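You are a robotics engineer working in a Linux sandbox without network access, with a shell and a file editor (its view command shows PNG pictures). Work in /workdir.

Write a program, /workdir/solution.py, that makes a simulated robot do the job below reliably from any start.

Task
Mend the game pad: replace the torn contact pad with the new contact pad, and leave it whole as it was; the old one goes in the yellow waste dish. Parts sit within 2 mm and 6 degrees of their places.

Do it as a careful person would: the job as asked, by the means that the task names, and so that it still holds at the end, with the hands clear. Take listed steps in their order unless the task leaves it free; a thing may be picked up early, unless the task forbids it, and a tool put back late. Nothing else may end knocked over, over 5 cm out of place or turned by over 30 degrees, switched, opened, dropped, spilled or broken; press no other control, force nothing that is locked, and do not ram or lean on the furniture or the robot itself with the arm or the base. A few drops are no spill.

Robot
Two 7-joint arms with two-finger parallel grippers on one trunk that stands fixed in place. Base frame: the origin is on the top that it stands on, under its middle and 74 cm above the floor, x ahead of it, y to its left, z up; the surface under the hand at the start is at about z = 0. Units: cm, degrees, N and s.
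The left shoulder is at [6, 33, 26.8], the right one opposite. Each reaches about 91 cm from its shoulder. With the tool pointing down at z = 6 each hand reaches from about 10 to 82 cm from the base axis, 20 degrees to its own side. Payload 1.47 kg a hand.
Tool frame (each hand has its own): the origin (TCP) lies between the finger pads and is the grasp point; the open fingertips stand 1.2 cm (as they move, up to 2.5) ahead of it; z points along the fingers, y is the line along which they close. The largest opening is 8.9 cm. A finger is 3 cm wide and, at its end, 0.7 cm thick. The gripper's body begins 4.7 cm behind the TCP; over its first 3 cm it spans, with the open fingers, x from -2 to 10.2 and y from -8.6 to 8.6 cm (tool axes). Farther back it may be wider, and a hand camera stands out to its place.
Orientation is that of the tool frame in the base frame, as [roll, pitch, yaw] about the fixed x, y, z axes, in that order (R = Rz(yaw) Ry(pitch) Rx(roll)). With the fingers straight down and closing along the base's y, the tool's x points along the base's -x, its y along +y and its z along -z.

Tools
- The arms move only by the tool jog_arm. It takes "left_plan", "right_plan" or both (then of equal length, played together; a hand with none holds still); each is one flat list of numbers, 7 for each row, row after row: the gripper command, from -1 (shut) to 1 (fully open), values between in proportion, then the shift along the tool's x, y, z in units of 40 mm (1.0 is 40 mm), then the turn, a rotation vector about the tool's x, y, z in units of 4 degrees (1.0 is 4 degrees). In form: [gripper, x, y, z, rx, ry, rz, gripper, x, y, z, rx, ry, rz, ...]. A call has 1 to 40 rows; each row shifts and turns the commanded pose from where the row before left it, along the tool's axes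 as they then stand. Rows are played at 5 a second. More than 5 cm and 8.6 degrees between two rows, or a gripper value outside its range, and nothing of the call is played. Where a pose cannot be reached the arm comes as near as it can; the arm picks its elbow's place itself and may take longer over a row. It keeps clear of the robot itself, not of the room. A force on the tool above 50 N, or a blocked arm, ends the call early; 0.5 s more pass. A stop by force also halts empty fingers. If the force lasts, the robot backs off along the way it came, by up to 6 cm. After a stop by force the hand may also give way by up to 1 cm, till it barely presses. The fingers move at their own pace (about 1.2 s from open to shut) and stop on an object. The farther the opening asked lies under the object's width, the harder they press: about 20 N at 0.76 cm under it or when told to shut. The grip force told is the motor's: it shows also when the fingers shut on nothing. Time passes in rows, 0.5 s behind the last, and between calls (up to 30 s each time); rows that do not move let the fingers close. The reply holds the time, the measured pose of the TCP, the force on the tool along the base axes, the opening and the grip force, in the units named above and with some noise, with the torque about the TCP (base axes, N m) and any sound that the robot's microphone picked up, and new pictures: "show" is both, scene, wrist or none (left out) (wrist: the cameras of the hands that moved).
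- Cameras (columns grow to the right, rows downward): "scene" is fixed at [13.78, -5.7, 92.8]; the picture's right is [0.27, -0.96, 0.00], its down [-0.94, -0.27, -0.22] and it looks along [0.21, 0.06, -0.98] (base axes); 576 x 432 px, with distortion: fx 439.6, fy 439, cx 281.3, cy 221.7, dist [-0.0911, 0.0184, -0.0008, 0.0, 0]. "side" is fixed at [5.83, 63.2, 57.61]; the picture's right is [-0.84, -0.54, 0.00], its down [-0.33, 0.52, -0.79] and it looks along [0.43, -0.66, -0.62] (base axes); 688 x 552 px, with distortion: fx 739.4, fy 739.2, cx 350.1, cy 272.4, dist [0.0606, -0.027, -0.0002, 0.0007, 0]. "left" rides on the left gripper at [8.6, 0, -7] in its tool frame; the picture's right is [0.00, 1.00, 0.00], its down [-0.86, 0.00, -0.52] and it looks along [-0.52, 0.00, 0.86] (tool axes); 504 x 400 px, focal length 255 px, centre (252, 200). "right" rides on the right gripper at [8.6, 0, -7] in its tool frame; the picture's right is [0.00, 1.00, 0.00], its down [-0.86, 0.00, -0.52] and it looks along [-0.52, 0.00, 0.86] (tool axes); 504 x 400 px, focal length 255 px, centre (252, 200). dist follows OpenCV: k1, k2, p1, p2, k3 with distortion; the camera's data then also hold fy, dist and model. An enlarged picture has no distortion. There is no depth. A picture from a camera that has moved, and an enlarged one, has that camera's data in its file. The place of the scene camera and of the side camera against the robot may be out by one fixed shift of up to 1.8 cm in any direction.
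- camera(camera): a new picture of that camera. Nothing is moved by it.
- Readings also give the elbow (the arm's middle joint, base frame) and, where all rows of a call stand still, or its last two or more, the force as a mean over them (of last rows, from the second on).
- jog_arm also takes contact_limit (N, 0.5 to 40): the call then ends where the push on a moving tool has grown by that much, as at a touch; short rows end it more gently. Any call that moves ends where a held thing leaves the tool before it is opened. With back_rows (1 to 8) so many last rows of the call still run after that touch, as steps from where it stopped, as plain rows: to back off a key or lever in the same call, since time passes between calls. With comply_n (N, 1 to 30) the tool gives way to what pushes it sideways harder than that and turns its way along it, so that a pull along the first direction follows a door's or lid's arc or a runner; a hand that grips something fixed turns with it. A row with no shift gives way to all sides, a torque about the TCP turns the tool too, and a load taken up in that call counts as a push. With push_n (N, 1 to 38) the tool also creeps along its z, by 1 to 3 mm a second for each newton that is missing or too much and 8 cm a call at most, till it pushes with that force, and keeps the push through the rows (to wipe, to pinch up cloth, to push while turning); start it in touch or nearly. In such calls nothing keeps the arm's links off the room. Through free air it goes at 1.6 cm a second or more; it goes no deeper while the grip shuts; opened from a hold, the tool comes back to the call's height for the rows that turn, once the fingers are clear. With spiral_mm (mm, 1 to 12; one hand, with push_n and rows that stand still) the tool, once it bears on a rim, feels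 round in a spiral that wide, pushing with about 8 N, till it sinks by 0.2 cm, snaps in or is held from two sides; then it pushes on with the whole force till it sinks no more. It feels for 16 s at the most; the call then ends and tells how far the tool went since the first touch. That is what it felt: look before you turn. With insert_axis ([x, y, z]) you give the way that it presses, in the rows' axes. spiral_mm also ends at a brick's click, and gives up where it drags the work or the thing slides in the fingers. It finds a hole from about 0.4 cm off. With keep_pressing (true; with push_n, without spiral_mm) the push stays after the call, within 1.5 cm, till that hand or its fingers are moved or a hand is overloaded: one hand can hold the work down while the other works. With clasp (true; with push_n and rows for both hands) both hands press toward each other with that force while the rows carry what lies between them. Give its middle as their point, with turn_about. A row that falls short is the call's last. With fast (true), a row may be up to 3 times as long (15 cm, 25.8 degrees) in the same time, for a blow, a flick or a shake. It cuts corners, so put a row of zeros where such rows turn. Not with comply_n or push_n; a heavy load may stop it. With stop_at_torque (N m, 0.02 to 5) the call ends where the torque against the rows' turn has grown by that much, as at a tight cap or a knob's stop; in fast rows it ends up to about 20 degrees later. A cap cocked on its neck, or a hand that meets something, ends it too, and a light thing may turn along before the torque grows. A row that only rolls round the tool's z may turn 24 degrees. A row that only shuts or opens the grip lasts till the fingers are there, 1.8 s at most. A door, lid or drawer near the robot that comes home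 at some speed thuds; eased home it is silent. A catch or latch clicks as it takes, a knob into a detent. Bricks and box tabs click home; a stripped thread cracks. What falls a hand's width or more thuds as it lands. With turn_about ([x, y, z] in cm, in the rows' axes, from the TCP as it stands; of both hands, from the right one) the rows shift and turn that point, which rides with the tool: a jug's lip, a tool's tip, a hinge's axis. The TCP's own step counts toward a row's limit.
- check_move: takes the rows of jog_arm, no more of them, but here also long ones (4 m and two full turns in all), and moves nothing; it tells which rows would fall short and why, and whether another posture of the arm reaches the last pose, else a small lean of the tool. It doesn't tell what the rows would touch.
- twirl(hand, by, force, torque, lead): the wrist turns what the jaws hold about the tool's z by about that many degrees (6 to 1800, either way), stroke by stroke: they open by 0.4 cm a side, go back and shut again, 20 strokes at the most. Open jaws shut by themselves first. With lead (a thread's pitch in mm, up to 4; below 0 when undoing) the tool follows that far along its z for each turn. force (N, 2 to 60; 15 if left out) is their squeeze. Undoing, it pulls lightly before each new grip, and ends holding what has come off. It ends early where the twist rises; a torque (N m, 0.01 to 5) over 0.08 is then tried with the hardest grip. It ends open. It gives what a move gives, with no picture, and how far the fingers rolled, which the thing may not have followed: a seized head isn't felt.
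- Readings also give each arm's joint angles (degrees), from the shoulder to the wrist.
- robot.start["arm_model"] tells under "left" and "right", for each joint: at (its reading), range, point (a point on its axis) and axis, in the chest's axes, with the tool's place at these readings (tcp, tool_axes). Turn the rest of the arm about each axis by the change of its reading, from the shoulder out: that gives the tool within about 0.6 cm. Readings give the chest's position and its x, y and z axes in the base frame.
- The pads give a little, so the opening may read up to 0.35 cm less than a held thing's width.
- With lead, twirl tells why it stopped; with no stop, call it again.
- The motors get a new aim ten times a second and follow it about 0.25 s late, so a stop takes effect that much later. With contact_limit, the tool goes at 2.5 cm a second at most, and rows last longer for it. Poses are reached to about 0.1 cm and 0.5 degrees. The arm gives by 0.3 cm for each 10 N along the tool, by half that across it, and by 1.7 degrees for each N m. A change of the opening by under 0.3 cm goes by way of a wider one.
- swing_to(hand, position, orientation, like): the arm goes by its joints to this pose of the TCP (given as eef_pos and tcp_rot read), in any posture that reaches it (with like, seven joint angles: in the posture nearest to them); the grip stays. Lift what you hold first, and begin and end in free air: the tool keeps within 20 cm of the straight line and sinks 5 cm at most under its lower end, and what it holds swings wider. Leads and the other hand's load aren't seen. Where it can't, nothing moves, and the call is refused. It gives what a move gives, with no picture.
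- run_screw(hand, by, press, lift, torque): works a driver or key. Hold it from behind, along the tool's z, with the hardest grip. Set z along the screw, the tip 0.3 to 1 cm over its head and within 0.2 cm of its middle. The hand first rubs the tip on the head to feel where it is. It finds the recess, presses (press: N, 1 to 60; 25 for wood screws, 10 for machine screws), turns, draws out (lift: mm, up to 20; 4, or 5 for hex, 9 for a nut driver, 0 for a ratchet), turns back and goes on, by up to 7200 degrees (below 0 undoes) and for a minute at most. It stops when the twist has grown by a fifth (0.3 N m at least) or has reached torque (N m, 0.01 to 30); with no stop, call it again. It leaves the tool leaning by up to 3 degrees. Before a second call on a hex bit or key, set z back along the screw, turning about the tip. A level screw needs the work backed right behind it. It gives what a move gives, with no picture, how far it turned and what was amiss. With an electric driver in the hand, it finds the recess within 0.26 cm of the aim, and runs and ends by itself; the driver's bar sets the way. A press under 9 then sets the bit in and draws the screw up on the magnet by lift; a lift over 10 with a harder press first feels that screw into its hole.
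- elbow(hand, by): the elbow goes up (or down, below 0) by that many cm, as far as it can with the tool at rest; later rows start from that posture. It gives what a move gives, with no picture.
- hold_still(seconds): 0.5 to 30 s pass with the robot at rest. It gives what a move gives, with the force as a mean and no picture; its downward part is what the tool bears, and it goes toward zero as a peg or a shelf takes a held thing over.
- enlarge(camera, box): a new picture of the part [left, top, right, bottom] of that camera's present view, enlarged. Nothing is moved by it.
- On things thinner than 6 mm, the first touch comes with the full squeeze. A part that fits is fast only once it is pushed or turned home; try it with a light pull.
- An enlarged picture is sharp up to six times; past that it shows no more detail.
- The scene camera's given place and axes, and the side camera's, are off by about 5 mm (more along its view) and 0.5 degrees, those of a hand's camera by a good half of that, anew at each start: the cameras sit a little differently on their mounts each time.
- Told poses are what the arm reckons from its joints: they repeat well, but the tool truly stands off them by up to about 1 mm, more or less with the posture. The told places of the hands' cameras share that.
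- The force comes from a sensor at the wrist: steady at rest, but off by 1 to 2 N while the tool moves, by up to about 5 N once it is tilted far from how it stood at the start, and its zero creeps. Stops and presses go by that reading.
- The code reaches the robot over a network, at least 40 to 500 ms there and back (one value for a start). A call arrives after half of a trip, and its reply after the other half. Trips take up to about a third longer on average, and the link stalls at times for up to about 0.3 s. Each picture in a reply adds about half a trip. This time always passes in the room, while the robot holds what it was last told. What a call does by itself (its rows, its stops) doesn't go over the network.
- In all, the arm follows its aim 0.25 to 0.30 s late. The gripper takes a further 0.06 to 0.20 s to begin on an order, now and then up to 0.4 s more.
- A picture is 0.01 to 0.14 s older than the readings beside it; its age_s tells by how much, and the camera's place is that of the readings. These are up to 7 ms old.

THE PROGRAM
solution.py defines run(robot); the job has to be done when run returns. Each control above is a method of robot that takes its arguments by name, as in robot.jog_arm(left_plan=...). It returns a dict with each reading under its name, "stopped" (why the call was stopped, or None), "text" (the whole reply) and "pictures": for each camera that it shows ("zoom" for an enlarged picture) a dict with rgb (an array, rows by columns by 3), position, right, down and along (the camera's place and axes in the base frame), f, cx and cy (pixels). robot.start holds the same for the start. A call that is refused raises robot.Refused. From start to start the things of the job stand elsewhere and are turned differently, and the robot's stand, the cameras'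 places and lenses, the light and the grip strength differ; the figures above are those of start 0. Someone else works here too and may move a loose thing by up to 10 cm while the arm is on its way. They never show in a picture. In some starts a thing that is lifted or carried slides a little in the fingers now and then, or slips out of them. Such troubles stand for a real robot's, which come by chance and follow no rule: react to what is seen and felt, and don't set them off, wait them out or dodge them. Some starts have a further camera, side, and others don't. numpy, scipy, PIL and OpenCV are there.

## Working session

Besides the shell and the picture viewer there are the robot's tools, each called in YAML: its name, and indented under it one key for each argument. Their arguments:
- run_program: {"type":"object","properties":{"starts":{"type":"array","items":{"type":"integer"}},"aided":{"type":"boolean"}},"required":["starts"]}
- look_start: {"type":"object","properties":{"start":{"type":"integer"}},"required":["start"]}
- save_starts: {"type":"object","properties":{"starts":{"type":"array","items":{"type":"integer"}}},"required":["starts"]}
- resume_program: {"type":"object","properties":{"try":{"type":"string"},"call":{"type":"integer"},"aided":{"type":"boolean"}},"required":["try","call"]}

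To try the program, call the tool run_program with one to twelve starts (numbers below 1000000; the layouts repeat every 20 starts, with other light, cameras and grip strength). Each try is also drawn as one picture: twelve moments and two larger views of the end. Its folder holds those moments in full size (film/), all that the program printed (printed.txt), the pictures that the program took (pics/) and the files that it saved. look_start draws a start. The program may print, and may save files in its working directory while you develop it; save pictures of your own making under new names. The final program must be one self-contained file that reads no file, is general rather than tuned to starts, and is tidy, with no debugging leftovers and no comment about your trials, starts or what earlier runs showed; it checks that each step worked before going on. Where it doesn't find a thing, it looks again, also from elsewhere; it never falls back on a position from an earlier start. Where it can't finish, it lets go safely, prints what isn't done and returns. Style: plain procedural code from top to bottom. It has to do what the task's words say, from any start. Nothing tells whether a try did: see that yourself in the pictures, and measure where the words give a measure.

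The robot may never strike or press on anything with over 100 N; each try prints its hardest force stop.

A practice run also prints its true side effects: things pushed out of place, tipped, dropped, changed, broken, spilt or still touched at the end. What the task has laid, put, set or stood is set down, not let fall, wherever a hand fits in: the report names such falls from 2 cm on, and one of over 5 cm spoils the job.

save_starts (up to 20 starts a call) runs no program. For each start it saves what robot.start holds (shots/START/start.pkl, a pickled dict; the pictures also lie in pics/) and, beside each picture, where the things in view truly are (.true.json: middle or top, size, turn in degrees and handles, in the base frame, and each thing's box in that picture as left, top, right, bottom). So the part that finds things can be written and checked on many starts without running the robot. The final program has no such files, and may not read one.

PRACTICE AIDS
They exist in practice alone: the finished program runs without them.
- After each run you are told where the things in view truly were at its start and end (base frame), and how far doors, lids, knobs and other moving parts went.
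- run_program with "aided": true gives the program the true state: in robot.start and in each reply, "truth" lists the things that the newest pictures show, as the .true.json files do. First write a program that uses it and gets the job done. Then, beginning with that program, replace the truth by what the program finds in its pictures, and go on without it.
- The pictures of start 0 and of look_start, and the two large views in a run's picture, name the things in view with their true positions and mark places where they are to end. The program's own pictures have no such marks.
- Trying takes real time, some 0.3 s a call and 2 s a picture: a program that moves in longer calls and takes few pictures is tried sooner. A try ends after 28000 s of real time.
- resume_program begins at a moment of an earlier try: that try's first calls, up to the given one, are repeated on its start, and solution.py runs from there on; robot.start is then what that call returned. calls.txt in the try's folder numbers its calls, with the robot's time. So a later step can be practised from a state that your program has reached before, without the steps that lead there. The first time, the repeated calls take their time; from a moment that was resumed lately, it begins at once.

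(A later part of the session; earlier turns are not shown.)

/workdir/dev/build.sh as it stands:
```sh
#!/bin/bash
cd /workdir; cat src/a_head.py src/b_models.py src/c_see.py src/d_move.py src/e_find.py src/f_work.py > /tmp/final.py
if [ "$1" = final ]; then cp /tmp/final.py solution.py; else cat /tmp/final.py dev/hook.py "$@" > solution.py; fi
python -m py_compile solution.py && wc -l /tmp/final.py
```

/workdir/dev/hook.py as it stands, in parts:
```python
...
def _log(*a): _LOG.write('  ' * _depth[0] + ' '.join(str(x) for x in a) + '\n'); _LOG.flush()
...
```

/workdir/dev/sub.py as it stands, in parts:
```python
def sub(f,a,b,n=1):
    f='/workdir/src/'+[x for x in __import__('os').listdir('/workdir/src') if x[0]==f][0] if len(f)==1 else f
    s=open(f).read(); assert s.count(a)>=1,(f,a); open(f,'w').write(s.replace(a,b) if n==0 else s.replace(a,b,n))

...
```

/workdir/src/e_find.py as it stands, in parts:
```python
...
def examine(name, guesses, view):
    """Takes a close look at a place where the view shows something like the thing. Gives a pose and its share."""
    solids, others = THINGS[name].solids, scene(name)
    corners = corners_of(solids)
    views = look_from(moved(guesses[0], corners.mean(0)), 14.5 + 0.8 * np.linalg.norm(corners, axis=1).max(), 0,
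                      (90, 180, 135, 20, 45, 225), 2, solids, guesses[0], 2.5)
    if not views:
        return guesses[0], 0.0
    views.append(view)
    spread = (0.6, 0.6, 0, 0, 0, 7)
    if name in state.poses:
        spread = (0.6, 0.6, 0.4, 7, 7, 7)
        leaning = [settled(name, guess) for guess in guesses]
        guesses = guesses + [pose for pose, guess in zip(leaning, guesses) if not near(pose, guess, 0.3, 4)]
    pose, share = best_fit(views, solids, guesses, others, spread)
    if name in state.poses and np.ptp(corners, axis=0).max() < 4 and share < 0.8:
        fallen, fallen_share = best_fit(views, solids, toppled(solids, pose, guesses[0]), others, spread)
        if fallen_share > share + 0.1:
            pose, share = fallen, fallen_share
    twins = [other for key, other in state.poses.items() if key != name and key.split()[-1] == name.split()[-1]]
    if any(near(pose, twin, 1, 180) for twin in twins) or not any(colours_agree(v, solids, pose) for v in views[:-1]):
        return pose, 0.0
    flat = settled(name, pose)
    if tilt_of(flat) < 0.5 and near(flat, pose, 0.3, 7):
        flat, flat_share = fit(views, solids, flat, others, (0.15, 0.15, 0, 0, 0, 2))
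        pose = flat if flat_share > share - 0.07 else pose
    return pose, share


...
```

```bash
cd /workdir; cat src/f_work.py
```

```text
# ------------------------------------------------------------------------------------------- handling

FEELING = [(0, 0), (0.1, 0), (-0.1, 0), (0, 0.12), (0, -0.12), (0.2, 0), (-0.2, 0), (0.12, 0.2), (-0.12, -0.2),
           (-0.12, 0.2), (0.12, -0.2)]
LEEWAY = {'aside': (1.0, 20), 'dish': (0, 0), 'seat': (0.2, 4)}


def seat_of(name):
    return state.poses['jig'] @ THINGS[name].seat


def in_seat(name, seat, shift=0.3, turn=5):
    return any(near(state.poses[name] @ place(yaw=yaw), seat, shift, turn)
               for yaw in range(0, 360, 360 // THINGS[name].repeats))


def gripping_spot(name, pose, grip):
    """The frame in which the fingertips meet the part: y along their closing, z upward even if it has toppled."""
    if tilt_of(pose) < 30:
        return pose @ place(grip.x, 0, grip.depths[0], grip.heading)
    corners = corners_of(THINGS[name].solids)
    spot = pose @ place(grip.x, 0, corners[:, 2].max() / 2, grip.heading)
    spot = spot @ pitched(np.degrees(np.arctan2(spot[2, 0], spot[2, 2])))
    return spot @ place(z=moved(inverse(spot) @ pose, corners)[:, 2].min() + 0.25)


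def possible_grips(name, pose):
    """Ways to grip the part as it lies, the most usual first. If it has toppled, those come first
    with which the hand can turn it farthest toward upright."""
    options = []
    turns = (0, 90, 180, 270) if THINGS[name].repeats == 4 else (0,)
    for (rank, grip), turn in itertools.product(enumerate(THINGS[name].grips), turns):
        spot = gripping_spot(name, pose @ place(yaw=turn), grip)
        slope = abs(spot[2, 1])
        for flip, (order, (slide, lean)), lift, level in itertools.product(
                (0, 180), enumerate(grip.stances), np.linspace(0, 1, 4), (False, True)[:1 + (slope > 0.02)]):
            tips = spot @ place(slide, 0, lift * np.ptp(grip.depths), flip) @ DOWN
            hand = place(-0.8 * np.sign(lean)) @ pitched(lean) @ place(1.5 * np.sign(lean), 0, -tip(grip.width))
            hold = inverse(pose @ place(yaw=turn)) @ tips @ hand
            if level:
                tips = raised(tips @ nudge([0, 0, 0, np.degrees(np.arcsin(tips[2, 1])), 0, 0]), -slope * grip.width / 2)
            cost = 3 * rank + flip / 120 + 0.5 * (order + level) + abs(lean) / 15 + 2.4 * lift + 4 * slope
            cost += abs(wrist_of(tips) - 120) / 400 + abs(lean_of(hold) - np.clip(lean_of(hold), *LEANS)) / 4
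            if slope < (0.45 if level else 0.6):
                options.append(SimpleNamespace(cost=cost, turn=turn, lean=lean, tool=tips @ hand, hold=hold, **vars(grip)))
    return sorted(options, key=lambda option: option.cost)


def choose_grip(name, for_seat):
    """A grip for which the hand has room where the part lies and, if that can be had, also at its seat."""
    seated = in_seat(name, seat_of(name))
    options = possible_grips(name, seat_of(name) if seated else state.poses[name])
    for fitting in (True, False) if for_seat and tilt_of(state.poses[name]) < 2 else (False,):
        refused = []
        for grip in options:
            places = [grip.tool] + fitting * [seat_of(name) @ grip.hold]
            if any(near(tool, other, 1.5, 10) for tool in places for other in refused):
                continue
            if all(has_room(tool, (grip.opening, grip.width), name) for tool in places):
                far = [tool for tool in places if not reachable(tool)]
                refused += far
                if not far:
                    grip.fits = fitting and grip.lean == 0
                    grip.tool = state.poses[name] @ inverse(seat_of(name)) @ grip.tool if seated else grip.tool
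                    return grip
    return None


def locate(name):
    """Looks at the part from above the place where it would be gripped; searches if it is not there."""
    grip = choose_grip(name, False) if state.steady else None
    state.steady = True
    if grip is not None:
        cross(raised(grip.tool, 3.0))
    if grip is None or not check(name, 0.25, 3):
        search(name)


def pick(name, for_seat):
    """Grips the part and notes how it sits in the hand. Tells whether it can go into its seat like that."""
    grip = choose_grip(name, for_seat)
    if grip is None:
        raise Trouble(f'the {name} lies where the fingers cannot grip it')
    roomy = not in_seat(name, seat_of(name)) and has_room(grip.tool, [grip.opening + 0.9], name)
    set_opening(grip.opening + 0.6 * roomy)
    before = state.poses[name]
    if not near(raised(grip.tool, state.aim[2, 3] - grip.tool[2, 3]), state.aim, 0.5, 5):
        cross(grip.tool)
    move(raised(grip.tool, 1.7), 1.2)
    move(grip.tool, 0.3, touch=4)
    if tool_pose()[2, 3] > grip.tool[2, 3] + 0.2:
        raise Mishap('the fingers met something')
    if not check(name, 0.12, 1.5) or not near(before, state.poses[name], 0.3, 6):
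        raise Mishap('it is not between the fingers')
    state.seats.setdefault(name, state.poses[name] if in_seat(name, seat_of(name)) else seat_of(name))
    state.poses[name] = state.poses[name] @ place(yaw=grip.turn)
    offset = difference(state.poses[name] @ grip.hold, tool_pose()) * [1, 0, 1, 0, 1, 0]
    set_opening(grip.width - 0.8)
    state.load, state.held, state.hold = name, inverse(grip.hold @ nudge(offset)), grip
    state.steady = tilt_of(before) < 4
    check_grip()
    solids, axes = THINGS[name].solids, np.abs(state.held[:3, :3].T)
    view = look(solids, tool_pose() @ state.held)
    pose, share = fit([view], solids, view.tool @ state.held, scene(name), np.r_[axes @ [0.08, 0.08, 0], axes[:, 2]])
    if share > SURE:
        state.held = inverse(view.tool) @ pose
    state.gripped = (view, state.held)
    return grip.fits


def check_grip():
    if abs(state.reading['left_opening'] - state.hold.width) > 0.25:
        raise Mishap('the fingers do not hold it')


def kept_in_hand():
    """Looks whether the held part has kept its place in the fingers, and notes how far it has sunk if not."""
    check_grip()
    solids, (first, held), sinks = THINGS[state.load].solids, state.gripped, np.arange(0, 1.3, 0.05)
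    scores = likeness(first, look(solids, tool_pose() @ held), solids, first.tool @ held, sinks)
    if scores[0] < max(0.3, 0.85 * scores.max()):
        state.held, state.steady = place(z=sinks[scores.argmax()]) @ held, False
    return state.steady


def carry(goal, height):
    """Carries the held part to that height over the goal. Tells whether it has kept its place in the hand."""
    cross(raised(goal, height) @ inverse(state.held))
    if kept_in_hand():
        move(raised(goal, height) @ inverse(state.held), 1.0)
    return state.steady


def release():
    """Opens the fingers as far as there was room for them, and lifts the hand clear."""
    if state.load:
        state.poses[state.load] = tool_pose() @ state.held
        state.load = None
        set_opening(state.hold.opening)
    if not move(overhead(state.aim), 1.0):
        go_home()


def set_down(goal):
    """Lowers the held part on to the goal until it touches, and lets go. Tells whether it did."""
    name, target = state.load, goal @ inverse(state.held)
    if not near(target, state.aim, 1.3, 3):
        move(raised(target, 1.0), 0.5, touch=4)
    move(raised(target, -0.6), 0.18, touch=3)
    check_grip()
    if tool_pose()[2, 3] > target[2, 3] + 0.6 and state.steady and kept_in_hand():
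        return False
    release()
    state.poses[name] = settled(name, goal)
    return True


def footprint(points, margin):
    """A mask over the grid's cells, round the middle one, that covers the points with a margin."""
    cells = np.rint(points[:, 1::-1] / CELL).astype(np.int32)
    half = int(np.abs(cells).max() + margin / CELL) + 1
    mask = cv2.fillConvexPoly(np.zeros((2 * half + 1,) * 2, np.uint8), cv2.convexHull(cells + half), 1)
    return (CELL * ndimage.distance_transform_edt(1 - mask) <= margin).astype(np.uint8)


def attitudes(square):
    """How the held part can be set down at the origin. One that was gripped toppled comes as near
    to upright as the hand can lean, so that it falls on to its underside or on to a side next to that."""
    lean = lean_of(inverse(state.held))
    poses = [place(yaw=square), place(yaw=yaw_of(tool_pose() @ state.held))]
    if abs(lean) > 35:
        poses = [place(yaw=yaw) @ DOWN @ pitched(np.clip(lean, *LEANS)) @ state.held for yaw in (90, 180, 135)]
    points = np.r_[corners_of(THINGS[state.load].solids), moved(inverse(state.held), hand_points(state.hold.width))]
    return [place(-pose[0, 3], -pose[1, 3], -moved(pose, points)[:, 2].min()) @ pose for pose in poses]


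def free_places(name):
    """Poses in which the held part can be laid aside, with room for the fingers. The board is too thin
    to be gripped well on a flat surface, so it goes on a rail of the mat."""
    others, square = scene(name), yaw_of(state.poses['jig'])
    rails = [place(*moved(state.poses['mat'], [x, 0, 1.2]), square) for x in RAILS]
    if name == 'board':
        for rail in rails:
            if tops(others, moved(rail, np.mgrid[-2:2:9j, -6:6:25j, 0:1].reshape(3, -1).T))[0].max() < 1.3:
                yield rail
    elif in_seat('board', seat_of('board')):
        others.append((THINGS['board'].solids, rails[0]))
    height = tops(others, GRID.reshape(-1, 2))[0].reshape(GRID.shape[:2]).astype(np.float32)
    height[ndimage.binary_fill_holes(ndimage.binary_dilation(height > 0.5, iterations=2))] = 9
    wish = moved(state.poses['jig'], [*THINGS[name].aside, 0])[:2]
    hand = moved(inverse(state.held), hand_points(state.hold.opening + 0.6))
    for attitude in attitudes(square):
        corners, fingers = moved(attitude, corners_of(THINGS[name].solids)), moved(attitude, hand)
        level = cv2.erode(height, footprint(corners, 0.4))
        flat = cv2.dilate(height, footprint(np.r_[corners, fingers[fingers[:, 2] < 2.5]], 0.6)) < level + 0.05
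        flat &= (level < 1) & (cv2.dilate(state.strange, footprint(corners, 1.5)) == 0)
        spots, levels = GRID[flat], level[flat]
        costs = np.linalg.norm(spots - wish, axis=1)
        for centre, cramped in (((0, 0), 21), (SHOULDER, 28), (SHOULDER * [1, -1], 32)):
            costs += 4 * np.maximum(cramped - np.linalg.norm(spots - centre, axis=1), 0)
        for _ in range(min(15, len(spots))):
            best = costs.argmin()
            yield place(*spots[best], levels[best]) @ attitude
            costs[np.linalg.norm(spots - spots[best], axis=1) < 3] += 1e3


def lay_aside():
    name = state.load
    for goal in free_places(name):
        tool = goal @ inverse(state.held)
        if has_room(tool, [state.hold.opening], name) and reachable(tool):
            carry(goal, 1.0)
            if set_down(goal):
                return
    raise Trouble(f'there is no place to lay the {name}')


def insert():
    """Lowers the held part into its seat, feeling round where it catches. Tells whether it went home."""
    name = state.load
    seat = state.seats[name]
    for x, y in FEELING:
        target = seat @ place(x, y) @ inverse(state.held)
        if (x, y) != (0, 0):
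            clear = tool_pose()[2, 3] + 0.35
            move(raised(state.aim, 0.35), 0.4)
            move(raised(target, clear - target[2, 3]), 0.4)
        state.sound = None
        move(raised(target, -0.45), 0.15, touch=3)
        if tool_pose()[2, 3] < target[2, 3] + 0.3 and state.sound != 'snap':
            move(raised(target, -0.65), 0.11, touch=8)
        check_grip()
        down = tool_pose()[2, 3] < target[2, 3] + 0.2
        if down and (state.sound == 'snap' or not THINGS[name].snaps):
            move(raised(state.aim, -0.11), 0.2)
            release()
            state.poses[name] = seat
            return state.sound != 'pop'
    return False


def put_in_dish():
    """Sets the held part down in the middle of the dish, if the dish is still where it was."""
    dish = state.poses['dish']
    goals = [dish @ place(0, 0, 0.4, yaw) for yaw in range(0, 360, 90)]
    goals.sort(key=lambda goal: abs(wrist_of(goal @ inverse(state.held)) - 120))
    for goal in goals:
        if reachable(goal @ inverse(state.held)):
            carry(goal, 2.6)
            state.poses[state.load] = tool_pose() @ state.held
            if check('dish', 0.4, 3) and near(dish, state.poses['dish'], 1.0, 20):
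                return set_down(goal)
            break
    return False


def in_dish(name):
    x, y, z = moved(inverse(state.poses['dish']) @ state.poses[name], corners_of(THINGS[name].solids).mean(0))
    return abs(x) < 4.8 and abs(y) < 3.8 and z < 1.9


def bring(name, where):
    """Brings a part 'aside', to the 'dish' or to its 'seat', and goes on until a look shows it there."""
    arrived = False
    for _ in range(10):
        try:
            if where == 'dish' and not arrived:
                search('dish')
            expected = state.poses[name]
            locate(name)
            if where == 'dish' and in_dish(name) or arrived and near(expected, state.poses[name], *LEEWAY[where]):
                return
            arrived = False
            fits = pick(name, where == 'seat')
            if where == 'dish':
                arrived = put_in_dish()
            elif fits and carry(state.seats[name], 1.6):
                arrived = insert()
            if state.load:
                lay_aside()
                arrived = where == 'aside'
        except Mishap as mishap:
            print(f'{name}: {mishap}; trying again')
            state.steady = False
            release()
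    raise Trouble(f'the {name} could not be brought to its place')


# -------------------------------------------------------------------------------------------- the job

def get_ready(robot):
    """Moves the right arm out of the way and finds everything on the table."""
    vars(state).update(robot=robot, reading=robot.start, grip=1.0, load=None, steady=True, snapped=0, survey=[], seats={},
                       poses={'table': np.eye(4)}, lens=np.eye(4), tint=np.zeros(3), strange=np.zeros(GRID.shape[:2]))
    state.mount = inverse(tool_pose()) @ pose_of(robot.start['pictures']['left'])
    image = tone(robot.start['pictures']['left']['rgb'])
    greenish = image[image @ [-0.5, 1, -0.5] > 0.08]
    state.tint = np.median(greenish, axis=0) - tone(GREEN)
    swing('right', [46.3, -35.1, 47.1], 340, [-3, -8, 0, 85, 0, 103, -163])
    go_home()
    find_game_pad()
    search('mat')
    search('dish')
    map_strange_things()
    search('new pad')


def put_together():
    """Seats the parts in their order. If one has popped out again meanwhile, goes back as far as that one."""
    order, count = ['new pad'] + COVERING[::-1], 0
    state.seats['new pad'] = state.seats['torn pad']
    for _ in range(40):
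        if state.snapped < sum(THINGS[name].snaps for name in order[:count]):
            count -= 1
            print(f'A part has come loose; taking the {order[count]} off again')
            bring(order[count], 'aside')
        elif count < len(order):
            bring(order[count], 'seat')
            count += 1
        else:
            return
    raise Trouble('the parts do not stay in their seats')


def run(robot):
    to_do = ['open the game pad', 'put the torn pad in the dish', 'fit the new pad and close the game pad']
    try:
        get_ready(robot)
        for name in COVERING:
            bring(name, 'aside')
        to_do.pop(0)
        bring('torn pad', 'dish')
        to_do.pop(0)
        put_together()
        print('The new contact pad is in, the game pad is closed and the torn pad lies in the dish.')
    except (Trouble, Mishap, robot.Refused) as trouble:
        print(f'Stopped: {trouble}. Not done:', '; '.join(to_do))
        if state.load:
            move(raised(state.aim, -6), 0.3, touch=3)
        release()
    move(raised(state.aim, 8), 3.0)
```

```bash
cd /workdir; cat dev/hook.py dev/inject.py dev/sum.py dev/sub.py dev/pic.py; cat /tmp/cfg.py
```

```text
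# ---- development logging
import pickle as _pk, traceback as _tb, time as _time
_LOG = open('log.txt', 'w'); _N = [0]; _truth = [[]]; _depth = [0]; _calls = [0]
def _log(*a): _LOG.write('  ' * _depth[0] + ' '.join(str(x) for x in a) + '\n'); _LOG.flush()
_print = print
def print(*a): _log('PRINT', *a); _print(*a)
def _s(p):
    return '(%.2f %.2f %.2f y%.1f t%.1f)' % (*p[:3, 3], yaw_of(p), min(tilt_of(p), 180 - tilt_of(p)))
def _d(d): return '[%.2f %.2f %.2f | %.1f %.1f %.1f]' % tuple(d)
def _name(solids):
    for n, t in THINGS.items():
        if t.solids is solids: return n
    return 'closed'
class _Robot:
    def __init__(s, r): s.r = r; s.start = r.start; s.Refused = r.Refused
    def __getattr__(s, k):
        f = getattr(s.r, k)
        def g(**kw):
            r = f(**kw); _calls[0] += 1
            if k in ('camera', 'enlarge'):
                _N[0] += 1; pic = list(r['pictures'].values())[0]; _truth[0] = r.get('truth') or []
                cv2.imwrite('v%03d.jpg' % _N[0], pic['rgb'][:, :, ::-1], [cv2.IMWRITE_JPEG_QUALITY, 97])
                d = {a: b for a, b in pic.items() if a != 'rgb'}
                d.update(reading={a: b for a, b in state.reading.items() if a not in ('pictures', 'arm_model', 'truth')},
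                         poses=dict(state.poses), lens=state.lens, tint=state.tint, truth=_truth[0], load=state.load)
                _pk.dump(d, open('v%03d.pkl' % _N[0], 'wb'))
            if k == 'check_move' and 'every row' not in r['text']: _log('unreach', r['text'][:110])
            return r
        return g
_fit = fit
def fit(views, solids, guess, others, spread, *a):
    p, s = _fit(views, solids, guess, others, spread, *a)
    _log('fit v%03d' % _N[0], _name(solids), 'share %.2f' % s, _s(p), _d(difference(guess, p)), _d(difference(np.eye(4), state.lens)) if a else '', 'LOW' if s < SURE + .08 else '')
    _pk.dump((_name(solids), guess, p, spread, len(views)), open('v%03d.fit' % _N[0], 'ab'))
    return p, s
_follow = follow
def follow(poses, touch=None):
    ok = None
    try:
        ok = _follow(poses, touch); return ok
    finally:
        r = state.reading; snd = re.findall('heard:.*', r['text'])
        if touch or not ok or snd:
            _log('move t=%.0f' % r['time_s'], 'touch', touch, 'ok' if ok else 'STOP', 'off %.2f %.2f %.2f' % tuple(tool_pose()[:3, 3] - poses[-1][:3, 3]),
                 'F', r['left_ft_force'], 'o', r['left_opening'], ' '.join(snd).upper(), '' if touch and 'changed by' in (r['stopped'] or '') else (r['stopped'] or '')[:90])
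def _wrap(n, tell):
    f = globals()[n]
    def g(*a, **k):
        _log(n, *[x if isinstance(x, (str, bool)) else _s(x) for x in a if isinstance(x, (str, bool, np.ndarray))], 't=%.0f' % state.reading['time_s'], 'j3=%.0f' % state.reading['left_joint angles'][2])
        _depth[0] += 1
        try:
            r = f(*a, **k)
            if tell: _log('->', tell(r))
            return r
        finally: _depth[0] -= 1
    globals()[n] = g
for _n in ('bring', 'search', 'lay_aside', 'put_in_dish'): _wrap(_n, None)
for _n in ('insert', 'carry', 'kept_in_hand'): _wrap(_n, str)
_wrap('pick', lambda r: '%s o=%.2f g=%.0f F=%s tool %s' % (r, state.reading['left_opening'], state.reading['left_grasp_force'], state.reading['left_ft_force'], _s(tool_pose())))
_bring = bring
def bring(name, where):
    _pk.dump((_calls[0], {k: v for k, v in vars(state).items() if k not in ('robot', 'reading', 'survey')}), open('at_%s_%s.pkl' % (name.replace(' ', ''), where), 'wb'))
    return _bring(name, where)
_run = run
def run(robot):
    try: _run(_Robot(robot))
    except Exception: _log(_tb.format_exc()); raise
    finally: _pk.dump(dict(strange=state.strange, poses=state.poses), open('end.pkl', 'wb')); _log('END t=%.0f cpu=%.0f' % (state.reading['time_s'], _time.process_time()))

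# ---- fault injection: let the part go somewhere on its way
_armed = [None]; _rng = [None]; CHANCE = {}
_bring2 = bring
def bring(name, where):
    rng = np.random.default_rng([int(abs(state.mount[0, 3] + state.poses['dish'][1, 3]) * 1) + _SEED, len(name), ord(name[0]), ord(name[-1]), ord(where[0])])
    _armed[0] = rng.uniform(0.15, 1.1) if rng.uniform() < CHANCE.get(name, CHANCE.get('*', 0)) else None
    return _bring2(name, where)
_cross = cross
def cross(target):
    if not state.load or _armed[0] is None: return _cross(target)
    f, _armed[0] = _armed[0], None
    start, end = overhead(state.aim), overhead(target)
    if start[2, 3] > state.aim[2, 3] + 0.15: follow(way(state.aim, start, 1.5) + [start])
    poses = way(start, end, 3.0); poses = poses[:max(1, int(round(f * len(poses))))][:38]
    poses += [poses[-1]] * (f > .9) * 2
    rows = rows_along(poses); g = (state.hold.width + 0.5) / 4.44 - 1
    for k in range(max(0, len(poses) - 3), len(poses)): rows[7 * k] = g
    state.reading = state.robot.jog_arm(left_plan=rows); state.grip = g; state.aim = tool_pose()
    _log('INJECT drop', state.load, '%.2f' % f, _s(tool_pose() @ state.held), re.findall('heard:.*', state.reading['text']))
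    raise Mishap('injected drop')
import sys,glob,re
# compact summary of logs: only the unusual
for d in sorted(sum([glob.glob('/workdir/runs/%s*'%a) for a in sys.argv[1:]],[]),key=lambda d:(d.split('/')[-1][:3],int(re.findall(r'start(\d+)',d)[0]))):
    try: L=open(d+'/log.txt').read().split('\n')
    except FileNotFoundError: continue
    out=[]; cur=''; ins=None; tries={}; insearch=False
    for l in L:
        s=l.strip(); ind=len(l)-len(l.lstrip())
        if s.startswith('bring'): cur=re.sub(r' t=.*','',s[6:])
        if s.startswith('search'): 
            insearch=ind
            if cur and 'dish' not in s: out.append('SEARCH %s'%s[7:])
        elif insearch is not False and ind<=insearch: insearch=False
        if s.startswith('insert'): ins=[]
        elif ins is not None:
            if s.startswith('move'):
                m=re.search(r'touch (\S+) (\S+) off \S+ \S+ (\S+)',s); snd=''.join(w[0] for w in re.findall('SNAP|POP',s))
                ins.append(('%s%s'%('' if m[1]=='3' else '+' if m[1]=='8' else '~',('%.2f'%(float(m[3])-(.45 if m[1]=='3' else .65))).replace('0.','.') if m[1]!='None' else ''))+snd)
            else:
                if sum(x[0] not in '+~' for x in ins)>1 or 'True' not in s or 'P' in ''.join(ins): out.append('%s: %s %s'%(cur[:-5],' '.join(ins),'' if 'True' in s else 'FAIL'))
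                ins=None
        if s.startswith('PRINT') and 'new contact pad is in' not in s: out.append(s[6:120])
        if s.startswith('fit') and insearch is False:
            sh=float(re.search(r'share (\S+)',s)[1])
            if sh<.5: out.append('low %s'%s[4:s.index('(')])
        if s=='-> False' and prev.startswith('fit'): out.append('slid '+cur+' '+prev[4:8])
        if 'Error' in s: out.append(s)
        if s.startswith('END'): out.append(s)
        prev=s
    print(d.split('/')[-1],'OK' if any('new contact pad is in' in l for l in L) else 'FAILED','|',' | '.join(out))
def sub(f,a,b,n=1):
    f='/workdir/src/'+[x for x in __import__('os').listdir('/workdir/src') if x[0]==f][0] if len(f)==1 else f
    s=open(f).read(); assert s.count(a)>=1,(f,a); open(f,'w').write(s.replace(a,b) if n==0 else s.replace(a,b,n))

def cut(f,a,b,new):
    f='/workdir/src/'+[x for x in __import__('os').listdir('/workdir/src') if x[0]==f][0]
    s=open(f).read(); i=s.index(a); j=s.index(b,i) if b else len(s); open(f,'w').write(s[:i]+new+s[j:])
exec(open('/workdir/dev/vis.py').read())
# usage: pic.py run n[:k] ... ; draws fit k (default last) on picture n
ims=[]; run=None
for a in sys.argv[1:]:
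    if '_' in a: run=a; continue
    n,*k=a.split(':'); v=hv(run,int(n))
    im=v.rgb.copy(); t=''
    if v.fits and k!=['n']:
        nm,g,p,sp,nv=v.fits[int(k[0]) if k else -1]
        if nm in THINGS: im=draw(v,THINGS[nm].solids,p,scene(nm)); t=nm
    ims.append(label(im,'%s %s %s'%(run[4:],a,t)))
sheet(ims,3 if len(ims)>4 else 2,w=504)
_SEED = 3; CHANCE = {'*': 0.3, 'board': 1.0}
```

```bash
cd /workdir; python - <<'E'
exec(open('dev/sub.py').read())
sub('e', "and share < 0.8:", "and share < 0.72:")
sub('e', "if fallen_share > share + 0.1:", "if share < 0.77 * fallen_share:")
sub('dev/hook.py', "_follow = follow", """_likeness = likeness
def likeness(*a):
    s = _likeness(*a); _log('like v%03d' % _N[0], '%.2f max %.2f at %.2f' % (s[0], s.max(), a[-1][s.argmax()])); return s
_follow = follow""")
sub('dev/sum.py', "prev.startswith('fit'): out.append('slid '+cur+' '+prev[4:8])", "prev.startswith('like'): out.append('slid '+cur+' '+prev[5:])")
sub('dev/sum.py', "        if 'Error' in s", "        if s.startswith('INJECT'): out.append(s[:s.index('(')])\n        if 'Error' in s")
E
dev/build.sh dev/inject.py /tmp/cfg.py
```

```text
1225 /tmp/final.py
```

run_program:
  starts: [0,1,3,7,8]
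  aided: true

```text
start 0: the program ran to its end; ended at 313 s after 185 calls; force stops 0; side effects: none; picture: runs/029_start0/film.png
truly, at the start (base frame, cm): new contact pad middle [50.4, -9.7, 0.3], turned -86.0 degrees; game pad front shell middle [35.2, 6.0, 2.9], turned -90.0 degrees; shoulder key middle [39.1, 9.8, 3.1], turned -90.0 degrees; shoulder key middle [39.1, 2.2, 3.1], turned -90.0 degrees; game pad rear shell middle [35.2, 6.0, 3.7], turned -90.0 degrees; yellow waste dish top [30.5, -11.3, 0.4], turned 22.0 degrees; waste dish middle [30.5, -11.3, 1.2], turned 22.0 degrees; game pad leaflet middle [63.6, 6.0, 13.3], turned -90.0 degrees; parts mat middle [37.2, 29.5, 0.6], turned -90.0 degrees
truly, at the end (base frame, cm): new contact pad middle [50.4, -9.7, 0.3], turned -86.0 degrees; arrow key rubber middle [37.0, 1.6, 2.5], turned -90.0 degrees; game pad board middle [37.0, 6.0, 3.1], turned -90.0 degrees; game pad front shell middle [35.2, 6.0, 2.9], turned -90.0 degrees; inner frame middle [37.0, 6.0, 3.4], turned -90.0 degrees; rumble motor middle [33.8, 11.3, 3.0], turned -90.0 degrees; rumble motor middle [33.8, 0.7, 3.0], turned -90.0 degrees; shoulder key middle [44.6, 12.4, 0.9], turned -90.0 degrees; shoulder key middle [39.5, 2.9, 3.4], turned -78.0 degrees; pouch cell middle [48.1, 5.9, 0.4], turned -90.0 degrees; game pad rear shell middle [46.7, 29.5, 1.5], turned -90.0 degrees; yellow waste dish top [30.5, -11.3, 0.4], turned 22.0 degrees; waste dish middle [30.5, -11.3, 1.2], turned 22.0 degrees; game pad leaflet middle [63.6, 6.0, 13.3], turned -90.0 degrees; parts mat middle [37.2, 29.5, 0.6], turned -90.0 degrees
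rear shell: injected drop; trying again
right key: it is not between the fingers; trying again
Stopped: the right key lies where the fingers cannot grip it. Not done: open the game pad; put the torn pad in the dish; fit the new pad and close the game pad

start 1: the program ran to its end; ended at 203 s after 187 calls; force stops 0; side effects: none; picture: runs/029_start1/film.png
truly, at the start (base frame, cm): new contact pad middle [38.7, -6.0, 0.3], turned 156.0 degrees; game pad front shell middle [25.2, 6.0, 2.9], turned -90.0 degrees; shoulder key middle [29.1, 9.8, 3.1], turned -90.0 degrees; shoulder key middle [29.1, 2.2, 3.1], turned -90.0 degrees; game pad rear shell middle [25.2, 6.0, 3.7], turned -90.0 degrees; yellow waste dish top [22.9, -12.7, 0.4], turned -26.0 degrees; game pad leaflet middle [53.6, 6.0, 13.3], turned -90.0 degrees; parts mat middle [27.2, 29.5, 0.6], turned -90.0 degrees; waste dish middle [22.9, -12.7, 1.2], turned -26.0 degrees
truly, at the end (base frame, cm): new contact pad middle [38.7, -6.0, 0.3], turned 156.0 degrees; arrow key rubber middle [27.0, 1.6, 2.5], turned -90.0 degrees; game pad board middle [27.0, 6.0, 3.1], turned -90.0 degrees; game pad front shell middle [25.2, 6.0, 2.9], turned -90.0 degrees; inner frame middle [24.7, 5.9, 3.2], turned -91.0 degrees; rumble motor middle [39.7, 16.0, 0.8], turned -90.0 degrees; rumble motor middle [40.8, 0.0, 0.8], turned -90.0 degrees; shoulder key middle [34.5, 12.5, 0.9], turned -90.0 degrees; shoulder key middle [34.0, -0.5, 0.9], turned -90.0 degrees; pouch cell middle [38.0, 6.2, 0.4], turned -90.0 degrees; game pad rear shell middle [36.7, 29.6, 1.5], turned -90.0 degrees; torn contact pad middle [27.0, 10.4, 2.5], turned -90.0 degrees; yellow waste dish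 top [22.9, -12.7, 0.4], turned -26.0 degrees; waste dish middle [22.9, -12.7, 1.2], turned -26.0 degrees; game pad leaflet middle [53.6, 6.0, 13.3], turned -90.0 degrees; parts mat middle [27.2, 29.5, 0.6], turned -90.0 degrees
frame: injected drop; trying again
Stopped: the frame lies where the fingers cannot grip it. Not done: open the game pad; put the torn pad in the dish; fit the new pad and close the game pad

start 3: the program ran to its end; ended at 639 s after 585 calls; force stops 0; side effects: none; picture: runs/029_start3/film.png
truly, at the start (base frame, cm): new contact pad middle [16.3, -5.3, 0.3], turned -12.0 degrees; game pad front shell middle [35.1, 11.0, 2.9], turned -90.0 degrees; shoulder key middle [39.1, 14.8, 3.1], turned -90.0 degrees; shoulder key middle [39.1, 7.2, 3.1], turned -90.0 degrees; game pad rear shell middle [35.1, 11.0, 3.7], turned -90.0 degrees; yellow waste dish top [31.4, -6.4, 0.4], turned -170.0 degrees; waste dish middle [31.4, -6.4, 1.2], turned -170.0 degrees; parts mat middle [37.2, 34.5, 0.6], turned -90.0 degrees; game pad leaflet middle [63.6, 11.0, 13.3], turned -90.0 degrees
truly, at the end (base frame, cm): new contact pad middle [37.0, 15.5, 2.5], turned 1.0 degrees; arrow key rubber middle [37.0, 6.6, 2.5], turned -90.0 degrees; game pad board middle [36.9, 11.0, 3.1], turned -89.0 degrees; game pad front shell middle [35.1, 11.0, 2.9], turned -90.0 degrees; inner frame middle [37.0, 11.0, 3.4], turned -90.0 degrees; rumble motor middle [33.8, 16.3, 3.0], turned -90.0 degrees; rumble motor middle [33.8, 5.7, 3.0], turned -90.0 degrees; shoulder key middle [39.1, 14.8, 3.1], turned -90.0 degrees; shoulder key middle [39.1, 7.2, 3.1], turned -90.0 degrees; pouch cell middle [37.0, 11.0, 4.0], turned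 -90.0 degrees; game pad rear shell middle [35.1, 11.0, 3.7], turned -90.0 degrees; torn contact pad middle [31.5, -6.4, 0.7], turned -80.0 degrees; yellow waste dish top [31.4, -6.4, 0.4], turned -170.0 degrees; waste dish middle [31.4, -6.4, 1.2], turned -170.0 degrees; game pad leaflet middle [63.6, 11.0, 13.3], turned -90.0 degrees; parts mat middle [37.2, 34.5, 0.6], turned -90.0 degrees
rear shell: injected drop; trying again
frame: injected drop; trying again
board: injected drop; trying again
torn pad: injected drop; trying again
board: injected drop; trying again
The new contact pad is in, the game pad is closed and the torn pad lies in the dish.

start 7: the program ran to its end; ended at 193 s after 180 calls; force stops 0; side effects: none; picture: runs/029_start7/film.png
truly, at the start (base frame, cm): new contact pad middle [44.5, -16.1, 0.3], turned 135.0 degrees; game pad front shell middle [30.2, 1.0, 2.9], turned -90.0 degrees; shoulder key middle [34.1, 4.8, 3.1], turned -90.0 degrees; shoulder key middle [34.2, -2.8, 3.1], turned -90.0 degrees; game pad rear shell middle [30.2, 1.0, 3.7], turned -90.0 degrees; yellow waste dish top [26.7, -15.8, 0.4], turned -149.0 degrees; waste dish middle [26.7, -15.8, 1.2], turned -149.0 degrees; game pad leaflet middle [58.6, 1.0, 13.3], turned -90.0 degrees; parts mat middle [32.2, 24.5, 0.6], turned -90.0 degrees
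truly, at the end (base frame, cm): new contact pad middle [44.5, -16.1, 0.3], turned 135.0 degrees; arrow key rubber middle [32.0, -3.4, 2.5], turned -90.0 degrees; game pad board middle [31.9, 1.0, 3.1], turned -90.0 degrees; game pad front shell middle [30.2, 1.0, 2.9], turned -90.0 degrees; inner frame middle [30.0, 1.0, 3.3], turned -90.0 degrees; rumble motor middle [44.8, 10.9, 0.8], turned -90.0 degrees; rumble motor middle [44.8, -9.1, 0.8], turned -90.0 degrees; shoulder key middle [39.3, 7.5, 0.9], turned -90.0 degrees; shoulder key middle [39.5, -5.5, 0.9], turned -89.0 degrees; pouch cell middle [43.1, 1.0, 0.4], turned -90.0 degrees; game pad rear shell middle [41.8, 24.5, 1.5], turned -90.0 degrees; torn contact pad middle [32.0, 5.4, 2.5], turned -90.0 degrees; yellow waste dish top [26.7, -15.8, 0.4], turned -149.0 degrees; waste dish middle [26.7, -15.8, 1.2], turned -149.0 degrees; game pad leaflet middle [58.6, 1.0, 13.3], turned -90.0 degrees; parts mat middle [32.2, 24.5, 0.6], turned -90.0 degrees
frame: injected drop; trying again
Stopped: the frame lies where the fingers cannot grip it. Not done: open the game pad; put the torn pad in the dish; fit the new pad and close the game pad

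start 8: the program ran to its end; ended at 299 s after 234 calls; force stops 0; side effects: none; picture: runs/029_start8/film.png
truly, at the start (base frame, cm): new contact pad middle [34.5, -4.9, 0.3], turned 127.0 degrees; game pad front shell middle [30.1, 11.0, 2.9], turned -90.0 degrees; shoulder key middle [34.1, 14.8, 3.1], turned -90.0 degrees; shoulder key middle [34.1, 7.2, 3.1], turned -90.0 degrees; game pad rear shell middle [30.1, 11.0, 3.7], turned -90.0 degrees; yellow waste dish top [26.7, -18.0, 0.4], turned -90.0 degrees; game pad leaflet middle [58.6, 11.0, 13.3], turned -90.0 degrees; parts mat middle [32.2, 34.5, 0.6], turned -90.0 degrees; waste dish middle [26.7, -18.0, 1.2], turned -90.0 degrees
truly, at the end (base frame, cm): new contact pad middle [34.5, -4.9, 0.3], turned 127.0 degrees; arrow key rubber middle [32.0, 6.6, 2.5], turned -90.0 degrees; game pad board middle [32.6, 12.2, 3.9], turned -90.0 degrees; game pad front shell middle [30.1, 11.0, 2.9], turned -90.0 degrees; inner frame middle [18.5, 8.0, 0.3], turned -90.0 degrees; rumble motor middle [44.8, 21.0, 0.8], turned -90.0 degrees; rumble motor middle [44.9, 0.9, 0.8], turned -90.0 degrees; shoulder key middle [39.5, 17.4, 0.9], turned -90.0 degrees; shoulder key middle [39.6, 4.5, 0.9], turned -90.0 degrees; pouch cell middle [43.1, 11.0, 0.4], turned -90.0 degrees; game pad rear shell middle [41.7, 34.6, 1.5], turned -90.0 degrees; torn contact pad middle [32.0, 15.4, 2.5], turned -90.0 degrees; yellow waste dish top [26.7, -18.0, 0.4], turned -90.0 degrees; game pad leaflet middle [58.6, 11.0, 13.3], turned -90.0 degrees; parts mat middle [32.2, 34.5, 0.6], turned -90.0 degrees; waste dish middle [26.7, -18.0, 1.2], turned -90.0 degrees
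frame: injected drop; trying again
board: injected drop; trying again
Stopped: the board lies where the fingers cannot grip it. Not done: open the game pad; put the torn pad in the dish; fit the new pad and close the game pad
```

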